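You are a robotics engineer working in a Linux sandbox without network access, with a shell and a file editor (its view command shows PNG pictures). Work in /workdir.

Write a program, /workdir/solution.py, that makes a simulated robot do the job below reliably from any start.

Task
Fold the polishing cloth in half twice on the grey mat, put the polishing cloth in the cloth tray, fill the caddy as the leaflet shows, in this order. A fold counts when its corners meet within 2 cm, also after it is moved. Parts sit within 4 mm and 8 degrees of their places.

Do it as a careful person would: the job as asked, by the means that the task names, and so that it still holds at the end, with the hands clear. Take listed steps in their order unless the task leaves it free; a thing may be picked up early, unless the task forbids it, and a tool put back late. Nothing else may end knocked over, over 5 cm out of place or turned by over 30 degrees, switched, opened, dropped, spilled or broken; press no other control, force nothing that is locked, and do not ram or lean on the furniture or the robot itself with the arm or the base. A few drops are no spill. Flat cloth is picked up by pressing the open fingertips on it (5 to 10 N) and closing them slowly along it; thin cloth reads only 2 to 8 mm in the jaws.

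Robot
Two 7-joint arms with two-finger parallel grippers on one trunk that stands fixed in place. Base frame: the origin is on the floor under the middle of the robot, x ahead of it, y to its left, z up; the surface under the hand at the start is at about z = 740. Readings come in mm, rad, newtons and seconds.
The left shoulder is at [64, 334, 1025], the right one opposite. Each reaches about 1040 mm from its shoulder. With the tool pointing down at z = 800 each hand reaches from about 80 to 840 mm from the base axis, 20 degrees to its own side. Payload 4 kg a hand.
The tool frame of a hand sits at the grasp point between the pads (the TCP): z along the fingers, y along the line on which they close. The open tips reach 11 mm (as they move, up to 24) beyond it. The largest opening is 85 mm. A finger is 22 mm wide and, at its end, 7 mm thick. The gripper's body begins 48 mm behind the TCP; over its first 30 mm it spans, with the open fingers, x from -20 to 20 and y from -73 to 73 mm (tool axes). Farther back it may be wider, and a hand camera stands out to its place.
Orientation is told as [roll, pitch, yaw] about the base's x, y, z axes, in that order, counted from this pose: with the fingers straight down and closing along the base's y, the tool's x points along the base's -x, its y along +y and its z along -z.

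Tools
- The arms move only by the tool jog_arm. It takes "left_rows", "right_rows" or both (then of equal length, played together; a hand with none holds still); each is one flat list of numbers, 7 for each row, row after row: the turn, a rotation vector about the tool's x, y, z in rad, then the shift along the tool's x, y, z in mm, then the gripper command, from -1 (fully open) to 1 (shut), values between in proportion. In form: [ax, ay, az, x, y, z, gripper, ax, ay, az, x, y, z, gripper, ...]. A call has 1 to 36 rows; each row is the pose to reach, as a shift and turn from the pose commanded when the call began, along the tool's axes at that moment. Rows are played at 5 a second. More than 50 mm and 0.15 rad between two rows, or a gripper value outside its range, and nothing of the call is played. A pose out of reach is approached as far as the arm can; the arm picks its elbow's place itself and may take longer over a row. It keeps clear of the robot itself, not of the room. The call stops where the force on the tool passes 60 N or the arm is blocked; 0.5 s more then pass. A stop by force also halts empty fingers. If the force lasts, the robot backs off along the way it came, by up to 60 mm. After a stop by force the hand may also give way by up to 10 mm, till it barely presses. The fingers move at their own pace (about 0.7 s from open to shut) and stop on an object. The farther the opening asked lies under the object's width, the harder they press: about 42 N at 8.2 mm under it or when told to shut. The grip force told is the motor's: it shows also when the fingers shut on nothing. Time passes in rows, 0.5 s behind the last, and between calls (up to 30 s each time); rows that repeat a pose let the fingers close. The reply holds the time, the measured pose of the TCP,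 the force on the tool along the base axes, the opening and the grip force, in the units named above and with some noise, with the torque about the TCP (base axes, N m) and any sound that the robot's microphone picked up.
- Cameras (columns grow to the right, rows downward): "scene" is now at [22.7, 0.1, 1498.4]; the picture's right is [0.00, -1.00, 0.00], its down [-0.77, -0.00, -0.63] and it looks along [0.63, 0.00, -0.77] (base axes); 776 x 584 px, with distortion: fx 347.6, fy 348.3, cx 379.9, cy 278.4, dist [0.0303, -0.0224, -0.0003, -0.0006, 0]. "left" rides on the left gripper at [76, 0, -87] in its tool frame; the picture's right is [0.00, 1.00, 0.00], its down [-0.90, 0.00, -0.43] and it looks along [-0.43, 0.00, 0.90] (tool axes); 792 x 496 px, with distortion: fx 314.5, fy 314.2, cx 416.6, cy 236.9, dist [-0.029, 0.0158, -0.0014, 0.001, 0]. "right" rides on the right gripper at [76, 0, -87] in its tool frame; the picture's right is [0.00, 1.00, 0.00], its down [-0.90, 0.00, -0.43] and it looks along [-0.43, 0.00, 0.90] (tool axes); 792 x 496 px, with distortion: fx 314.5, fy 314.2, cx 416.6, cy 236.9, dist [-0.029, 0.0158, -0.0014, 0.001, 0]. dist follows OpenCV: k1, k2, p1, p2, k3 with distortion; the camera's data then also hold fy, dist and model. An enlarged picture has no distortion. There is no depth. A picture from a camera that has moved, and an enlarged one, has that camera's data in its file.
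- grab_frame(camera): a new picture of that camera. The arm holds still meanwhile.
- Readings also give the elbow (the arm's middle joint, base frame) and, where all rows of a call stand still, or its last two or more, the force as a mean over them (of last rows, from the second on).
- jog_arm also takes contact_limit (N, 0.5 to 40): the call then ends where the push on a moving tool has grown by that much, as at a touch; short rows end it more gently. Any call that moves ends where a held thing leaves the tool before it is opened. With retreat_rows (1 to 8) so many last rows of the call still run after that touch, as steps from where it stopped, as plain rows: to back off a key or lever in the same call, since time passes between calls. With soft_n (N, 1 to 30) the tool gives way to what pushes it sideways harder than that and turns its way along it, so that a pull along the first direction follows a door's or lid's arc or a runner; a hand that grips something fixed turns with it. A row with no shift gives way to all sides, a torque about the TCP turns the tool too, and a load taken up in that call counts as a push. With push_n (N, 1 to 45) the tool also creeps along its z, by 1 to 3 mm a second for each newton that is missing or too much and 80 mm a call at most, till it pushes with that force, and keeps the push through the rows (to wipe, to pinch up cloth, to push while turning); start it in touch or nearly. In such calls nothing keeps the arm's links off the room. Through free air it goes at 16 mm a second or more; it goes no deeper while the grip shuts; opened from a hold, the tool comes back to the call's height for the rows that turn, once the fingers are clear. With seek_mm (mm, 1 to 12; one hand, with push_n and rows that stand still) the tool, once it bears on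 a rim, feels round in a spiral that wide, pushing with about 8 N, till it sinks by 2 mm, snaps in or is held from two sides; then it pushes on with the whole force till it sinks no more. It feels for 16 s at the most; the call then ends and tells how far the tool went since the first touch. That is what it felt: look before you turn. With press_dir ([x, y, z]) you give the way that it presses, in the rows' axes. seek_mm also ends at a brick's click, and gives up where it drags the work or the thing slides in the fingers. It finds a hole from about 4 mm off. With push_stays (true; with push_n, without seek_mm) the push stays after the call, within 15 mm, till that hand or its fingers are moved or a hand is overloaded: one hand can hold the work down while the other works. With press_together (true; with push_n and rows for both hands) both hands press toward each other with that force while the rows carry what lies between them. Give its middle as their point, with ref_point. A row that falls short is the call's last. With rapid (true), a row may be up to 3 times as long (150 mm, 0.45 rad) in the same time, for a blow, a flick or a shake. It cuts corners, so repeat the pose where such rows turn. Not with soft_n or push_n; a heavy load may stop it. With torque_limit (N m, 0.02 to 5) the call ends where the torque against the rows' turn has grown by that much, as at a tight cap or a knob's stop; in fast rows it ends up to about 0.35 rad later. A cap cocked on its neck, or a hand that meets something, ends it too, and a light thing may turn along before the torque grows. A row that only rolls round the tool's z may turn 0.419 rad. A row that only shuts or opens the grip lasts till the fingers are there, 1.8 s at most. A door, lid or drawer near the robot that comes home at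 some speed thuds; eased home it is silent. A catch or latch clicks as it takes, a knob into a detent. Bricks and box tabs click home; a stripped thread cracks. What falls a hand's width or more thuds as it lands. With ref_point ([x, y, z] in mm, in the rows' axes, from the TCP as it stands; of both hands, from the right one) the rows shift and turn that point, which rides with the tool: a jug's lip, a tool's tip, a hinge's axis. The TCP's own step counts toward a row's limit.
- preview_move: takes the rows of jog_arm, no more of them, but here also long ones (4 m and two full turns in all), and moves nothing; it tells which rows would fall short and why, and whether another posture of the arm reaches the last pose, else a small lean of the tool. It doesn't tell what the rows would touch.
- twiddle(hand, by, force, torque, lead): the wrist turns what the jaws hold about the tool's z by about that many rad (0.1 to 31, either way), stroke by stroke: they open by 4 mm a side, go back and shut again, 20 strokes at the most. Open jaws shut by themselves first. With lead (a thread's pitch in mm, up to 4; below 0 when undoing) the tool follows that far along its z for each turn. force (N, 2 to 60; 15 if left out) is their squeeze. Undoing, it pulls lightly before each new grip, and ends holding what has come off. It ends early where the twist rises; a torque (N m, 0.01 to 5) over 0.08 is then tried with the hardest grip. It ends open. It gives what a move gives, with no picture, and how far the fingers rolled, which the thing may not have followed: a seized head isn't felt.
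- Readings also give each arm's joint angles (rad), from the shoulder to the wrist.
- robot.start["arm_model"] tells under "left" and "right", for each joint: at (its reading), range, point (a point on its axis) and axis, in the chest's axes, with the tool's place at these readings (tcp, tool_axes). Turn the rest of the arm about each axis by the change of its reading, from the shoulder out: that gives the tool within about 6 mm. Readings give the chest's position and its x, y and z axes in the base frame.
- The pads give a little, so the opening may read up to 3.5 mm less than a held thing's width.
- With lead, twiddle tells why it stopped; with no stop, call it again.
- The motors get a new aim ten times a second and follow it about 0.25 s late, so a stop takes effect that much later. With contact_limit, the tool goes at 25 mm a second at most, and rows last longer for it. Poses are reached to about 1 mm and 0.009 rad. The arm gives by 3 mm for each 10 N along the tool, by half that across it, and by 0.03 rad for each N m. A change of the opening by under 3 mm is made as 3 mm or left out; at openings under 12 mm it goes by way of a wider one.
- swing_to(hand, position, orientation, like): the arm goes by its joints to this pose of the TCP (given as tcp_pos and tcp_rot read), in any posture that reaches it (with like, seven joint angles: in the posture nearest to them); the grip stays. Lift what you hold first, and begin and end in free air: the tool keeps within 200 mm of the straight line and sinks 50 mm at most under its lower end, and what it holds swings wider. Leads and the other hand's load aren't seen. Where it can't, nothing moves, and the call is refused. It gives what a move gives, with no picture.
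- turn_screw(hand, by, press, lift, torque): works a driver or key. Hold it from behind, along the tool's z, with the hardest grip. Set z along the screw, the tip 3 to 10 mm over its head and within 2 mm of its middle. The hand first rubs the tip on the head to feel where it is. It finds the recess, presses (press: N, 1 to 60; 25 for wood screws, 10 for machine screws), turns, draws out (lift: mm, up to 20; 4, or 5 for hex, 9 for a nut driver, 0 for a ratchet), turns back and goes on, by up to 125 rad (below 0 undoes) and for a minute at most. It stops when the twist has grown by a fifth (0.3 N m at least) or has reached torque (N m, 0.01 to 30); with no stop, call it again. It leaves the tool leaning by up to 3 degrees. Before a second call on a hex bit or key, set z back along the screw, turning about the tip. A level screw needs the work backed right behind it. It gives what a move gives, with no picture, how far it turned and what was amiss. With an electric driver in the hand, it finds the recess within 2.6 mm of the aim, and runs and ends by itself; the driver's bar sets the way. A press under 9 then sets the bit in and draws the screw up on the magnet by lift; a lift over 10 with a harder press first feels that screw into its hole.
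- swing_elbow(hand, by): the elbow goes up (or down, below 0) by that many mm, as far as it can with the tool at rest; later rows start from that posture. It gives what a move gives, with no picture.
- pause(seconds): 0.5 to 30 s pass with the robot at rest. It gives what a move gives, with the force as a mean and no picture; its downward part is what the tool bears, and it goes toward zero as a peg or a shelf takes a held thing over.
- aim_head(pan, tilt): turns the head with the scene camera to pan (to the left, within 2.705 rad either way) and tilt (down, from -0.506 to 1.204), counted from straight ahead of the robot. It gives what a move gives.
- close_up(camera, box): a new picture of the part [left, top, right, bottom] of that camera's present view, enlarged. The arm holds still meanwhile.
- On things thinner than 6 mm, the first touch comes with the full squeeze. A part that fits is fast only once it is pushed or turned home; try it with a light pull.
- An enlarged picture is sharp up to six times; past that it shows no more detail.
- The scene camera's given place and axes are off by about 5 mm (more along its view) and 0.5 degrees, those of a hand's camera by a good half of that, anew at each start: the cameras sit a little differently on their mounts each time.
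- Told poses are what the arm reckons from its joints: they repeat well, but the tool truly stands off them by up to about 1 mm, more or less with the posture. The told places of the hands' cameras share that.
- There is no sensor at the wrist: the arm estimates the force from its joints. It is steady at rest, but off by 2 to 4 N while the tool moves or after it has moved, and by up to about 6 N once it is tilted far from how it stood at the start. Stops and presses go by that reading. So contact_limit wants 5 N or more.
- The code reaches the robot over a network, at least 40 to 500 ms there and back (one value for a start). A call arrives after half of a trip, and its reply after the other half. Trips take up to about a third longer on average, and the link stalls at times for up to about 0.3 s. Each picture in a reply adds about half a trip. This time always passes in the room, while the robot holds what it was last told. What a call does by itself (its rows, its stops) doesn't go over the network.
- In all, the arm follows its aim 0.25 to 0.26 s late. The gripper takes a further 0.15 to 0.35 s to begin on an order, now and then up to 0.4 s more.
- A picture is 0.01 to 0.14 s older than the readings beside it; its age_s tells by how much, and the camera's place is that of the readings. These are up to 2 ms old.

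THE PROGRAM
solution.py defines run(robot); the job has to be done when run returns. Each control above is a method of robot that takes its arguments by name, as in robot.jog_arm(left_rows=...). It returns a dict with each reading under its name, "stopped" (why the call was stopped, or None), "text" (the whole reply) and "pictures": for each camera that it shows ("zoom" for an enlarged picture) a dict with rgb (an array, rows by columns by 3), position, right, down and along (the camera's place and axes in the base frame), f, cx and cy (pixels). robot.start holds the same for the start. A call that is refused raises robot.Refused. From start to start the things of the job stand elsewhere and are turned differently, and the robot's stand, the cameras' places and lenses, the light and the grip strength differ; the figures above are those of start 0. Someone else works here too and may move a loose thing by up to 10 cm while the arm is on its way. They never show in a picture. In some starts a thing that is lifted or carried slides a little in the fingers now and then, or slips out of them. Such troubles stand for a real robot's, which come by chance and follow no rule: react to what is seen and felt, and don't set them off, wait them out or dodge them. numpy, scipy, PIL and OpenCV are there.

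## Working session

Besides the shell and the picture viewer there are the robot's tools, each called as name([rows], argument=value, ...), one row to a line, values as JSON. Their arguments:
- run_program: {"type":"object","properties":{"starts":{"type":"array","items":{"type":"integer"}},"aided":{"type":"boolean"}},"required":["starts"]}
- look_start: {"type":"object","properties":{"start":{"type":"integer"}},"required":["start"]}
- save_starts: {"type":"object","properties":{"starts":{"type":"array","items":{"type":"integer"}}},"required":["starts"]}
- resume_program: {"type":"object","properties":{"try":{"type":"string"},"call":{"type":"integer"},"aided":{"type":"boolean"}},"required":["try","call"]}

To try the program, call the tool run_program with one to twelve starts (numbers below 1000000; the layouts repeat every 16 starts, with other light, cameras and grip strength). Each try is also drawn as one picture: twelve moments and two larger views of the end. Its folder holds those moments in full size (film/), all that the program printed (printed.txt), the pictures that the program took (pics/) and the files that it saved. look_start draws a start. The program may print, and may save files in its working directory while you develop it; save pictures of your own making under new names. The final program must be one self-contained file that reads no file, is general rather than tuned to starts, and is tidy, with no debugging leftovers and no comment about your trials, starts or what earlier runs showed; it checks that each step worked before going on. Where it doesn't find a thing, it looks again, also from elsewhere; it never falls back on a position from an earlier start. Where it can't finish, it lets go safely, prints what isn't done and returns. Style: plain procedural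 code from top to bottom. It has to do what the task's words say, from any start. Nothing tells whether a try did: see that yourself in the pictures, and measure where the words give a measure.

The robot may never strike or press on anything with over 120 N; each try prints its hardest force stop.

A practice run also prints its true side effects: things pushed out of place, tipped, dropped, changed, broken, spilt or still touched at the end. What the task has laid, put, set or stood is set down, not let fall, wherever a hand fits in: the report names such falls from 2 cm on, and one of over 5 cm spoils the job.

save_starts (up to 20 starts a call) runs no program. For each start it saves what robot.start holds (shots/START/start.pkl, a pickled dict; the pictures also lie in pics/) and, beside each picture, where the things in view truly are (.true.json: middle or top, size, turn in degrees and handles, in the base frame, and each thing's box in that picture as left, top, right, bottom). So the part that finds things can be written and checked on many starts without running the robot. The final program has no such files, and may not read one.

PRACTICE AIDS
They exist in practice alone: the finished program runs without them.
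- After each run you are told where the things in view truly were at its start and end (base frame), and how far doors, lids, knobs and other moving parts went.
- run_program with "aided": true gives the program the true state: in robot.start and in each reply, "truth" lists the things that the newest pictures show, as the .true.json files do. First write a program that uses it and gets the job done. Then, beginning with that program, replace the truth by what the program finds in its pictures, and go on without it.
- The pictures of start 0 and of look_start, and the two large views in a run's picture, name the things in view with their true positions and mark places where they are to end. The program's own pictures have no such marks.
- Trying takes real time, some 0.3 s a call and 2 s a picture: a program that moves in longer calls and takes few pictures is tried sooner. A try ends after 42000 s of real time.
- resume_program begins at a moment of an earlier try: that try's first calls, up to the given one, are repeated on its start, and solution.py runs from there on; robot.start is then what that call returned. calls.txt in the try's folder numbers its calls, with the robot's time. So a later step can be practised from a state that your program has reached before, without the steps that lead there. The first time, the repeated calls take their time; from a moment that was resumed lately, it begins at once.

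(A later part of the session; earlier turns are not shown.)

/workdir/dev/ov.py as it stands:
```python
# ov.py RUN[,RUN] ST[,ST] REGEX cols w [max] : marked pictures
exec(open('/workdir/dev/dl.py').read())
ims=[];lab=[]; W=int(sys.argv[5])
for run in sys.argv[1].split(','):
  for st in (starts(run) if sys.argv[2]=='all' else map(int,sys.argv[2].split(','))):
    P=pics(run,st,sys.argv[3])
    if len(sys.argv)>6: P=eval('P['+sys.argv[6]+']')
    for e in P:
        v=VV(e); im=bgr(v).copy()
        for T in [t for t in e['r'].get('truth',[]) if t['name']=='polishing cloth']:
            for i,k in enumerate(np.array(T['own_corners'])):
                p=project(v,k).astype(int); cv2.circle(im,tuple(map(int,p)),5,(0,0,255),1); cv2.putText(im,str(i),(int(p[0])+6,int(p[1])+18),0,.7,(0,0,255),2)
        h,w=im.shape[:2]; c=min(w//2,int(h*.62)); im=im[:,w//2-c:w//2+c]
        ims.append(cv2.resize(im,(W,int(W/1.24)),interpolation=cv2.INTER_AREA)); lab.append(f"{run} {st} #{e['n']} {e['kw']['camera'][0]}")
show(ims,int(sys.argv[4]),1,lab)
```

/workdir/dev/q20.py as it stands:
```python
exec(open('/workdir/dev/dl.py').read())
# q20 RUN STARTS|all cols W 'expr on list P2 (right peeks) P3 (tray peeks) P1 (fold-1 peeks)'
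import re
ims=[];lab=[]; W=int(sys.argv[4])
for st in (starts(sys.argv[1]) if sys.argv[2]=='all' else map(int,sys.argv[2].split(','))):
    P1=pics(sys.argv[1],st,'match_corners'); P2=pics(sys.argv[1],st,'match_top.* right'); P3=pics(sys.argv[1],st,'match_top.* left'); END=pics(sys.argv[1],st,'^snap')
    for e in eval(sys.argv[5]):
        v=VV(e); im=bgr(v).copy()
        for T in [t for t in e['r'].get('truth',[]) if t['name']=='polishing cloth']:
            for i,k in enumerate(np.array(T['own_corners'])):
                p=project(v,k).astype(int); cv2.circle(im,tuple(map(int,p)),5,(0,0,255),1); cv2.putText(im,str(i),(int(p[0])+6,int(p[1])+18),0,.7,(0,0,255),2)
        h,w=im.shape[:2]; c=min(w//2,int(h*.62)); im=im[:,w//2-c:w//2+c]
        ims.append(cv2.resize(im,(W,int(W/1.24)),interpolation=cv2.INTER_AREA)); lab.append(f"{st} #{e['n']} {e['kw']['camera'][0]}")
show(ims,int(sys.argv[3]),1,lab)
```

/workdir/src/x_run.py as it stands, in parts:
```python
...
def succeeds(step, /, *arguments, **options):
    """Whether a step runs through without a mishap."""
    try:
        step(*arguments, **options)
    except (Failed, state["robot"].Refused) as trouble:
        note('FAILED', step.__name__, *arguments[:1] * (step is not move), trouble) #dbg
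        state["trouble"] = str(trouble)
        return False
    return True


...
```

View /workdir/view/a.png

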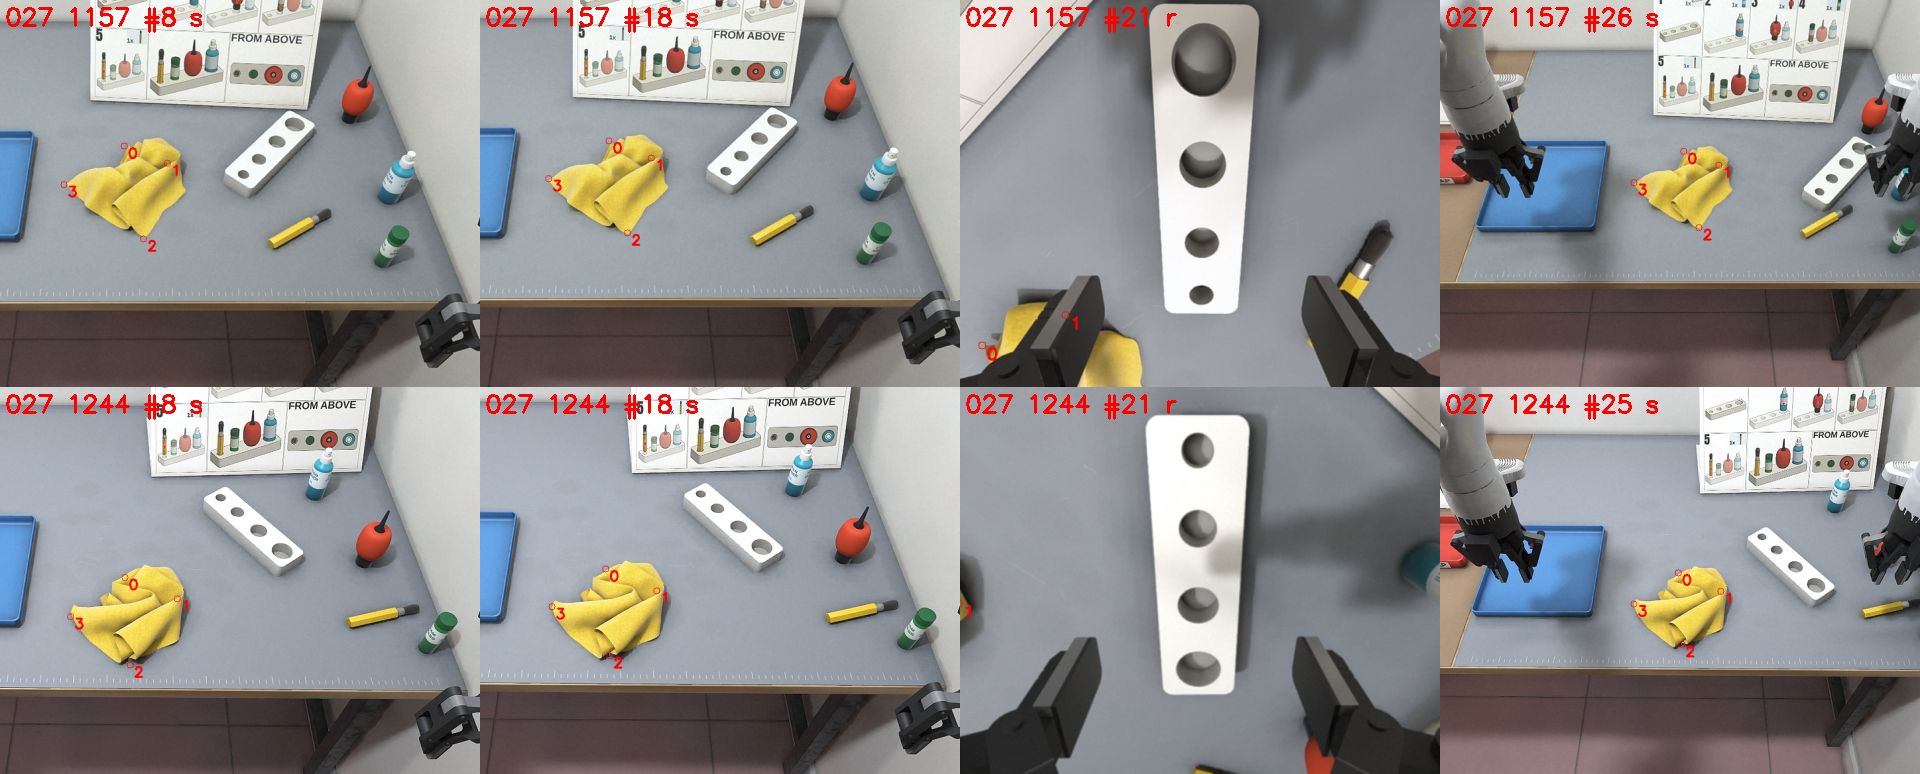

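```bash
cd /workdir && cat > dev/lg.sh <<'EOF'
#!/bin/bash
# lg.sh RUN START... : the notes of a try
r=$1; shift
for s in "$@"; do echo "== $s"; awk '/^#/{n=$1; next} /^(go|part|caddy \[|tray \[|seated|truth|handcal|bounds|calib|F |  )/{next} {print n, substr($0,1,170)}' /workdir/runs/${r}_start$s/out.txt; done
EOF
chmod +x dev/lg.sh; sed -i "s/note('FAILED', step.__name__, \*arguments\[:1\] \* (step is not move), trouble)/note('FAILED', step.__name__, *arguments[:1] * (step not in (move, carry)), trouble)/" src/x_run.py; dev/lg.sh 027 1204 1255 1310 | cut -c1-150 | head -150
```

```text
== 1204
#10 survey [] [619,-444,768] 1.59 [] [795,-429,740] [0,0,1] [698,-432,740] [0,0,1] [556,-280,748] [-0.48,-0.88,0] [510,-558,740] [0,0,1]
#19 V 68 42 22
#22 survey [] [623,-451,768] 1.60 [] [801,-435,740] [0,0,1] [704,-439,740] [0,0,1] [558,-286,748] [-0.47,-0.88,0] [509,-556,740] [0,0,1]
#23 plan lens brush 17.08 1.25 1 20.09 [524,-348,768] [0.15,0.28,-0.95] [-0.45,-0.84,-0.32]
#30 took lens brush [559,-284,748] [-0.46,-0.89,0] 18.00 34.20
#42 survey [] [623,-451,768] 1.60 [] [801,-435,740] [0,0,1] [704,-439,740] [0,0,1] [509,-556,740] [0,0,1] [511,-310,748] [-0.01,-1,0]
#43 origin [503,-121,740] 447.50
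#48 W 1 1.70
#52 W 1 2.90
#54 taut 78.81 195.47 [0.1, -2.4, -3.8] [-0.3, 5.0, -0.1]
#57 edge [11,103,0] [8,-130,0] [7,6,41]
#60 tip right [0,-17,0] [1,-0,0] 25.22
#63 W 1 2.40
#65 taut 238.02 310.41 [-1.0, -4.6, -1.7] [0.1, 4.1, -0.4]
#68 edge [212,153,0] [227,-208,0] [18,8,23]
#74 tip left [-7,-25,0] [1,-0.03,0] 26.47
#77 W 1 1.70
#79 taut 258.04 333.89 [-2.0, -5.3, -1.0] [-0.7, 3.7, -0.6]
#82 edge [71,2,0] [221,-238,0] [4,8,16]
#85 tip right [71,-3,0] [1,0.01,0] 5.32
#88 W 1 2.40
#90 taut 223.23 257.40 [0.0, -4.5, -1.2] [0.5, 2.3, -1.6]
#93 edge [79,60,0] [41,-161,0] [18,5,45]
#99 tip left [16,44,0] [0.93,-0.36,0] 16.40
#102 W 1 10.10
#104 FAILED fold_all 3 the cloth slipped
#107 V 68 42 22
#112 W 1 1.70
#115 FAILED fold_all 3 a finger met something on its way to the cloth
#121 K lost [[-68,-190,-58],[66,-221,1],[220,-132,27],[73,-104,1]] 56.00
== 1255
#8 survey [] [587,-235,768] -1.74 [] [336,-187,740] [0,0,1] [570,-433,740] [0,0,1] [433,-224,740] [0,0,1] [376,-331,748] [0.43,-0.9,0]
#17 V 60 42 22
#18 survey [] [582,-228,768] -1.73 [] [332,-182,740] [0,0,1] [566,-425,740] [0,0,1] [429,-219,740] [0,0,1] [373,-324,748] [0.43,-0.9,0]
#19 caddy grip [40,-30,0] 20.20
#32 survey [] [623,-257,768] -1.72 [] [332,-182,740] [0,0,1] [566,-425,740] [0,0,1] [429,-219,740] [0,0,1] [373,-324,748] [0.43,-0.9,0]
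#33 plan cleaner bottle 25.76 0 1 0 [332,-182,812] [0,0,-1] [1,0,0]
#38 took cleaner bottle [329,-181,740] [0,0,1] 33.30 15.80
#46 survey [] [624,-257,768] -1.73 [] [566,-425,740] [0,0,1] [429,-218,740] [0,0,1] [373,-325,748] [0.44,-0.9,0] [469,-315,740] [0,0,1]
#47 plan swab tube 26.33 0 1 0 [429,-218,812] [0,0,-1] [1,0,0]
#52 took swab tube [428,-218,740] [0,0,1] 24.40 17.30
#60 survey [] [624,-257,768] -1.72 [] [566,-425,740] [0,0,1] [373,-325,748] [0.44,-0.9,0] [469,-315,740] [0,0,1] [406,-294,740] [0,0,1]
#61 origin [395,-22,740] 298.92
#66 W 1 2.90
#70 W 1 3.90
#72 taut 99.11 101.94 [1.3, -3.1, -2.6] [-0.3, 3.8, 0.8]
#75 edge [66,73,0] [30,-106,0] [3,8,66]
#78 tip right [30,-106,0] [0.91,0.42,0] 7.74
#81 W 1 2.30
#83 taut 244.36 328.48 [3.1, -1.1, 0.6] [0.6, 1.6, 1.0]
#86 edge [122,30,0] [181,-73,0] [9,27,98]
#89 tip left [113,49,0] [0.98,-0.22,0] 8.78
#92 W 1 1.30
#94 FAILED fold_all 6 the cloth slipped
#97 V 60 42 22
#102 W 1 6.80
#106 W 1 7.30
#108 taut 142.95 243.35 [1.1, -1.7, -2.1] [0.0, 2.0, 1.9]
#111 edge [178,155,0] [75,-45,0] [18,8,45]
#114 tip right [73,-44,0] [0.93,0.37,0] 7.54
#117 W 1 2.10
#119 taut 210.67 309.36 [2.6, -3.3, -0.6] [1.0, 4.0, 1.1]
#122 edge [178,109,0] [144,3,0] [18,3,102]
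#128 tip left [35,-52,0] [1,0.04,0] 12.24
#131 W 1 7.30
#133 taut 212.41 251.17 [-1.0, -0.6, -1.4] [1.1, 2.3, 2.4]
#136 edge [-20,114,0] [39,-102,0] [1,18,46]
#139 tip right [-21,112,0] [0.89,-0.46,0] 1.25
#142 W 1 1.60
#144 taut 242.07 303.05 [0.3, -2.0, -1.2] [0.2, 3.3, 1.8]
#147 edge [55,170,0] [9,-132,0] [4,16,5]
#152 edge [56,170,0] [9,-131,0] [4,17,5]
#155 W 1 2.10 2.30
#157 taut 265.04 277.14 [1.4, -1.7, -2.6] [0.1, 2.7, 2.1]
#160 edge [28,144,0] [10,-153,0] [20,6,9]
#163 tip right [7,-138,0] [0.91,0.42,0] 5.52
#166 W 1 2.90
#168 taut 336.15 410.06 [0.8, -2.3, -0.7] [0.7, 3.8, 0.9]
#172 edge [221,212,0] [232,-219,0] [9,31,58]
#174 tip left [43,-0,0] [1,-0,0] 12.84
#177 W 1 3.60
#179 taut 235.19 264.26 [1.7, -2.8, -1.6] [0.9, 1.6, 2.2]
#182 edge [21,128,0] [22,136,0] [20,37,153]
#185 tip left [21,124,0] [0.99,-0.1,0] 31.85
#188 W 1 3.90
#190 taut 317.35 409.21 [2.0, -1.6, 0.0] [0.2, 2.9, 1.1]
#194 edge [230,232,0] [230,-208,0] [20,361,62]
#196 tip right [64,4,0] [1,-0,0] 15.98
#199 W 1 2.30
#199 FAILED fold_all 6 the cloth won't lie flat
#204 K lost [[158,-158,41],[137,-5,1],[194,227,40],[85,6,11]] 44.00
== 1310
#8 survey [] [686,-353,768] -2.76 [] [602,-523,740] [0,0,1] [519,-372,740] [0,0,1] [476,-515,740] [0,0,1] [422,-251,748] [0.29,-0.96,0]
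#17 V 68 39 22
#18 survey [] [667,-343,768] -2.75 [] [584,-511,740] [0,0,1] [503,-363,740] [0,0,1] [460,-504,740] [0,0,1] [407,-242,748] [0.29,-0.96,0]
#19 plan lens brush 14.99 1.57 1 17.45 [425,-303,766] [-0,0,-1] [0.29,-0.96,-0]
#25 took lens brush [408,-243,748] [0.29,-0.96,0] 17.90 24.90
#35 survey [] [667,-343,768] -2.75 [] [584,-511,740] [0,0,1] [503,-363,740] [0,0,1] [460,-504,740] [0,0,1] [413,-261,748] [0.01,-1,0]
#36 origin [404,-75,740] 348.72
#41 W 1 3.90
#45 W 1 3.50
#47 taut 105.86 117.37 [0.7, 0.9, -1.2] [-1.1, -1.4, 1.4]
#50 edge [59,118,0] [-8,-16,0] [1,19,83]
#53 tip right [-8,-16,0] [0.97,0.23,0] 19.37
#56 W 1 2.30
#58 taut 233.91 270.88 [-0.8, 3.8, -0.4] [0.1, -3.5, 2.7]
#61 edge [58,40,0] [102,-24,0] [8,27,119]
#64 tip left [58,39,0] [0.99,-0.16,0] 9.26
#67 W 1 1.20
#69 taut 228.52 304.87 [0.3, 1.4, -0.9] [0.1, -1.3, -0.3]
#72 edge [-31,112,0] [8,-179,0] [1,13,11]
#77 edge [-31,112,0] [9,-179,0] [1,13,11]
#79 FAILED fold_all 9 a finger met something on its way to the cloth
#81 V 68 39 22
#86 W 1 1.60
#90 W 1 2.30
#92 taut 309.63 363.78 [-1.8, 2.6, -0.7] [-1.8, -0.3, 0.9]
#96 edge [169,246,0] [-6,-2.36,0] [8,19,6]
#98 tip right [-8,-0,0] [1,0.08,0] 16.40
#101 W 1 2.30
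#103 taut 248.91 283.60 [-1.0, 2.6, -0.5] [-0.3, -1.2, 1.5]
#106 edge [59,11,0] [31,-44,0] [22,11,127]
#109 tip left [31,-45,0] [0.97,0.25,0] 11.93
#112 W 1 1.60
#114 taut 210.79 240.19 [-0.8, 1.1, -1.1] [0.3, -1.0, 1.8]
#117 edge [1,88,0] [43,-80,0] [19,20,71]
#120 tip right [-6,68,0] [0.98,-0.21,0] 13.40
#123 W 1 2.30
#125 taut 227.95 252.70 [0.9, 1.9, 0.3] [-1.8, -2.0, 1.5]
#128 edge [37,109,0] [22,-182,0] [21,4,12]
#131 tip left [-1,-4.36,0] [1,-0.01,0] 27.51
#134 W 1 1.60
#136 taut 245.05 331.33 [0.6, -0.2, -0.2] [0.1, -0.6, -1.2]
#139 edge [203,200,0] [70,-48,0] [19,3,17]
#142 tip right [70,-48,0] [0.96,0.27,0] 3.46
#145 W 1 2.00
#147 taut 250.65 317.06 [-2.0, -0.9, 1.7] [-0.7, -1.3, 1.3]
#150 edge [95,111,0] [20,-23,0] [25,3,81]
#153 tip left [18,-20,0] [0.98,0.22,0] 3.31
#156 W 1 2.30
#158 taut 243.05 281.14 [0.3, 0.4, -1.4] [-1.2, -4.6, 2.8]
#161 edge [-11,137,0] [32,-157,0] [7,17,9]
#161 edge [-11,137,0] [32,-157,0] [7,17,9]
#164 edge [-11,138,0] [29,-163,0] [7,12,6]
#164 K flat [[-11,142,8],[26,-159,8],[263,-134,54],[261,138,50]]
#164 edge [-11,138,0] [29,-163,0] [7,12,6]
#176 K peek [[-12,140,7],[36,-167,7],[41,-168,7],[16,124,4]] 31.00 313
#176 K peek [[-12,140,7],[36,-167,7],[41,-168,7],[16,124,4]] 31.00 313
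#176 errors [-27,8,0] [-4.6,-1.97,0]
```

```bash
cd /workdir && python3 dev/ov.py 027 1255 'cloth_outline|snap' 6 320; cp view/a.png view/b.png; python3 dev/ov.py 027 1204 'cloth_outline|snap' 5 380
```

```text
(no output)
```

View /workdir/view/b.png

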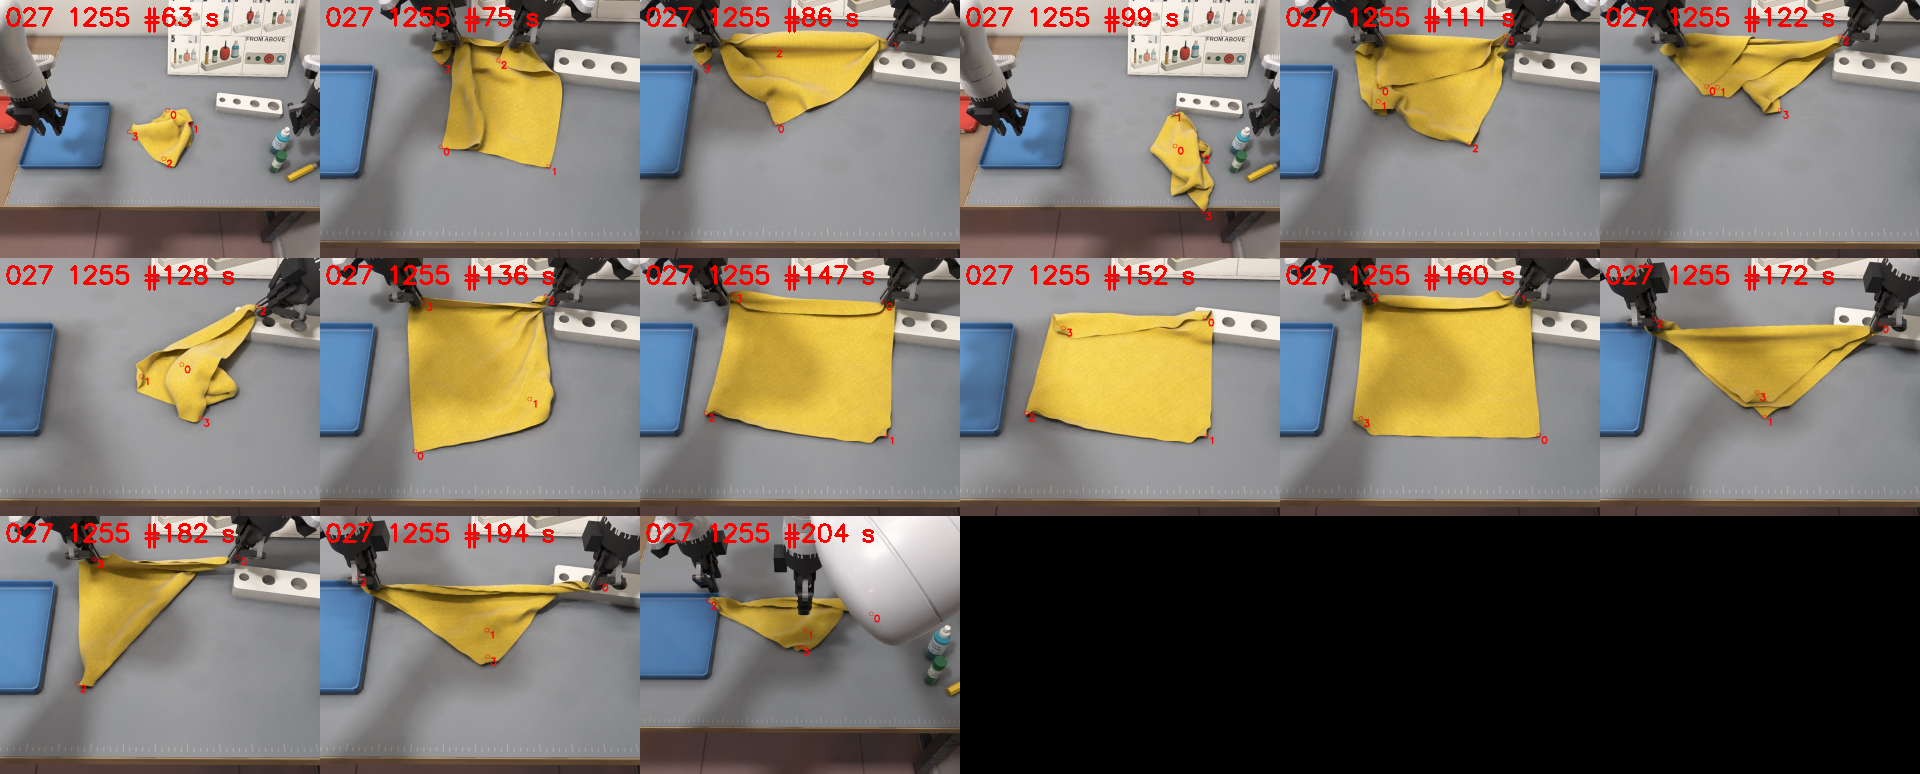

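View /workdir/view/a.png

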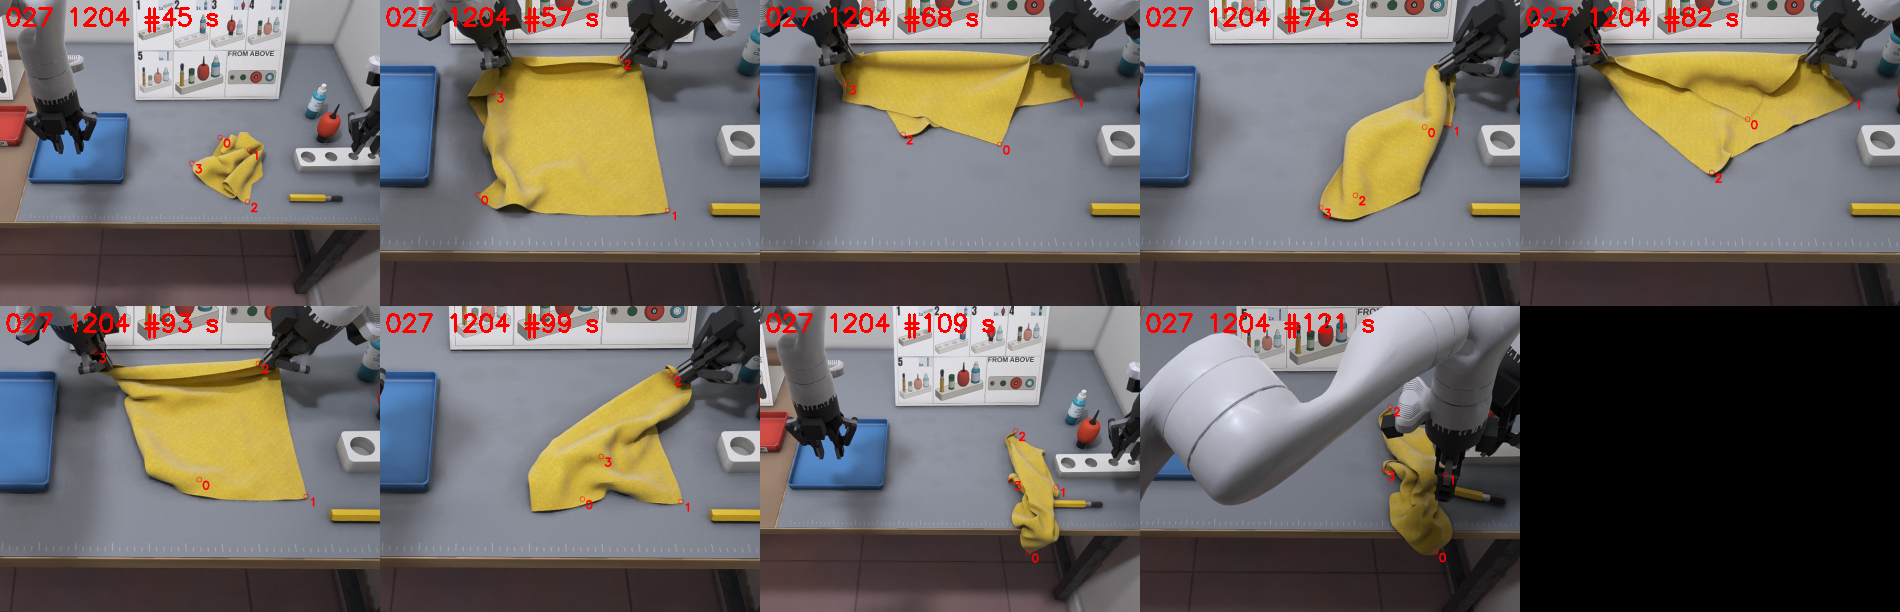

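```bash
cd /workdir && python3 dev/q20.py 027 1171,1193,1224,1293 4 480 'P1[:4]'; cp view/a.png view/b.png;  python3 dev/q20.py 027 1171,1193,1224,1293 4 480 'P2[:2]+P3[:2]'
```

```text
(no output)
```

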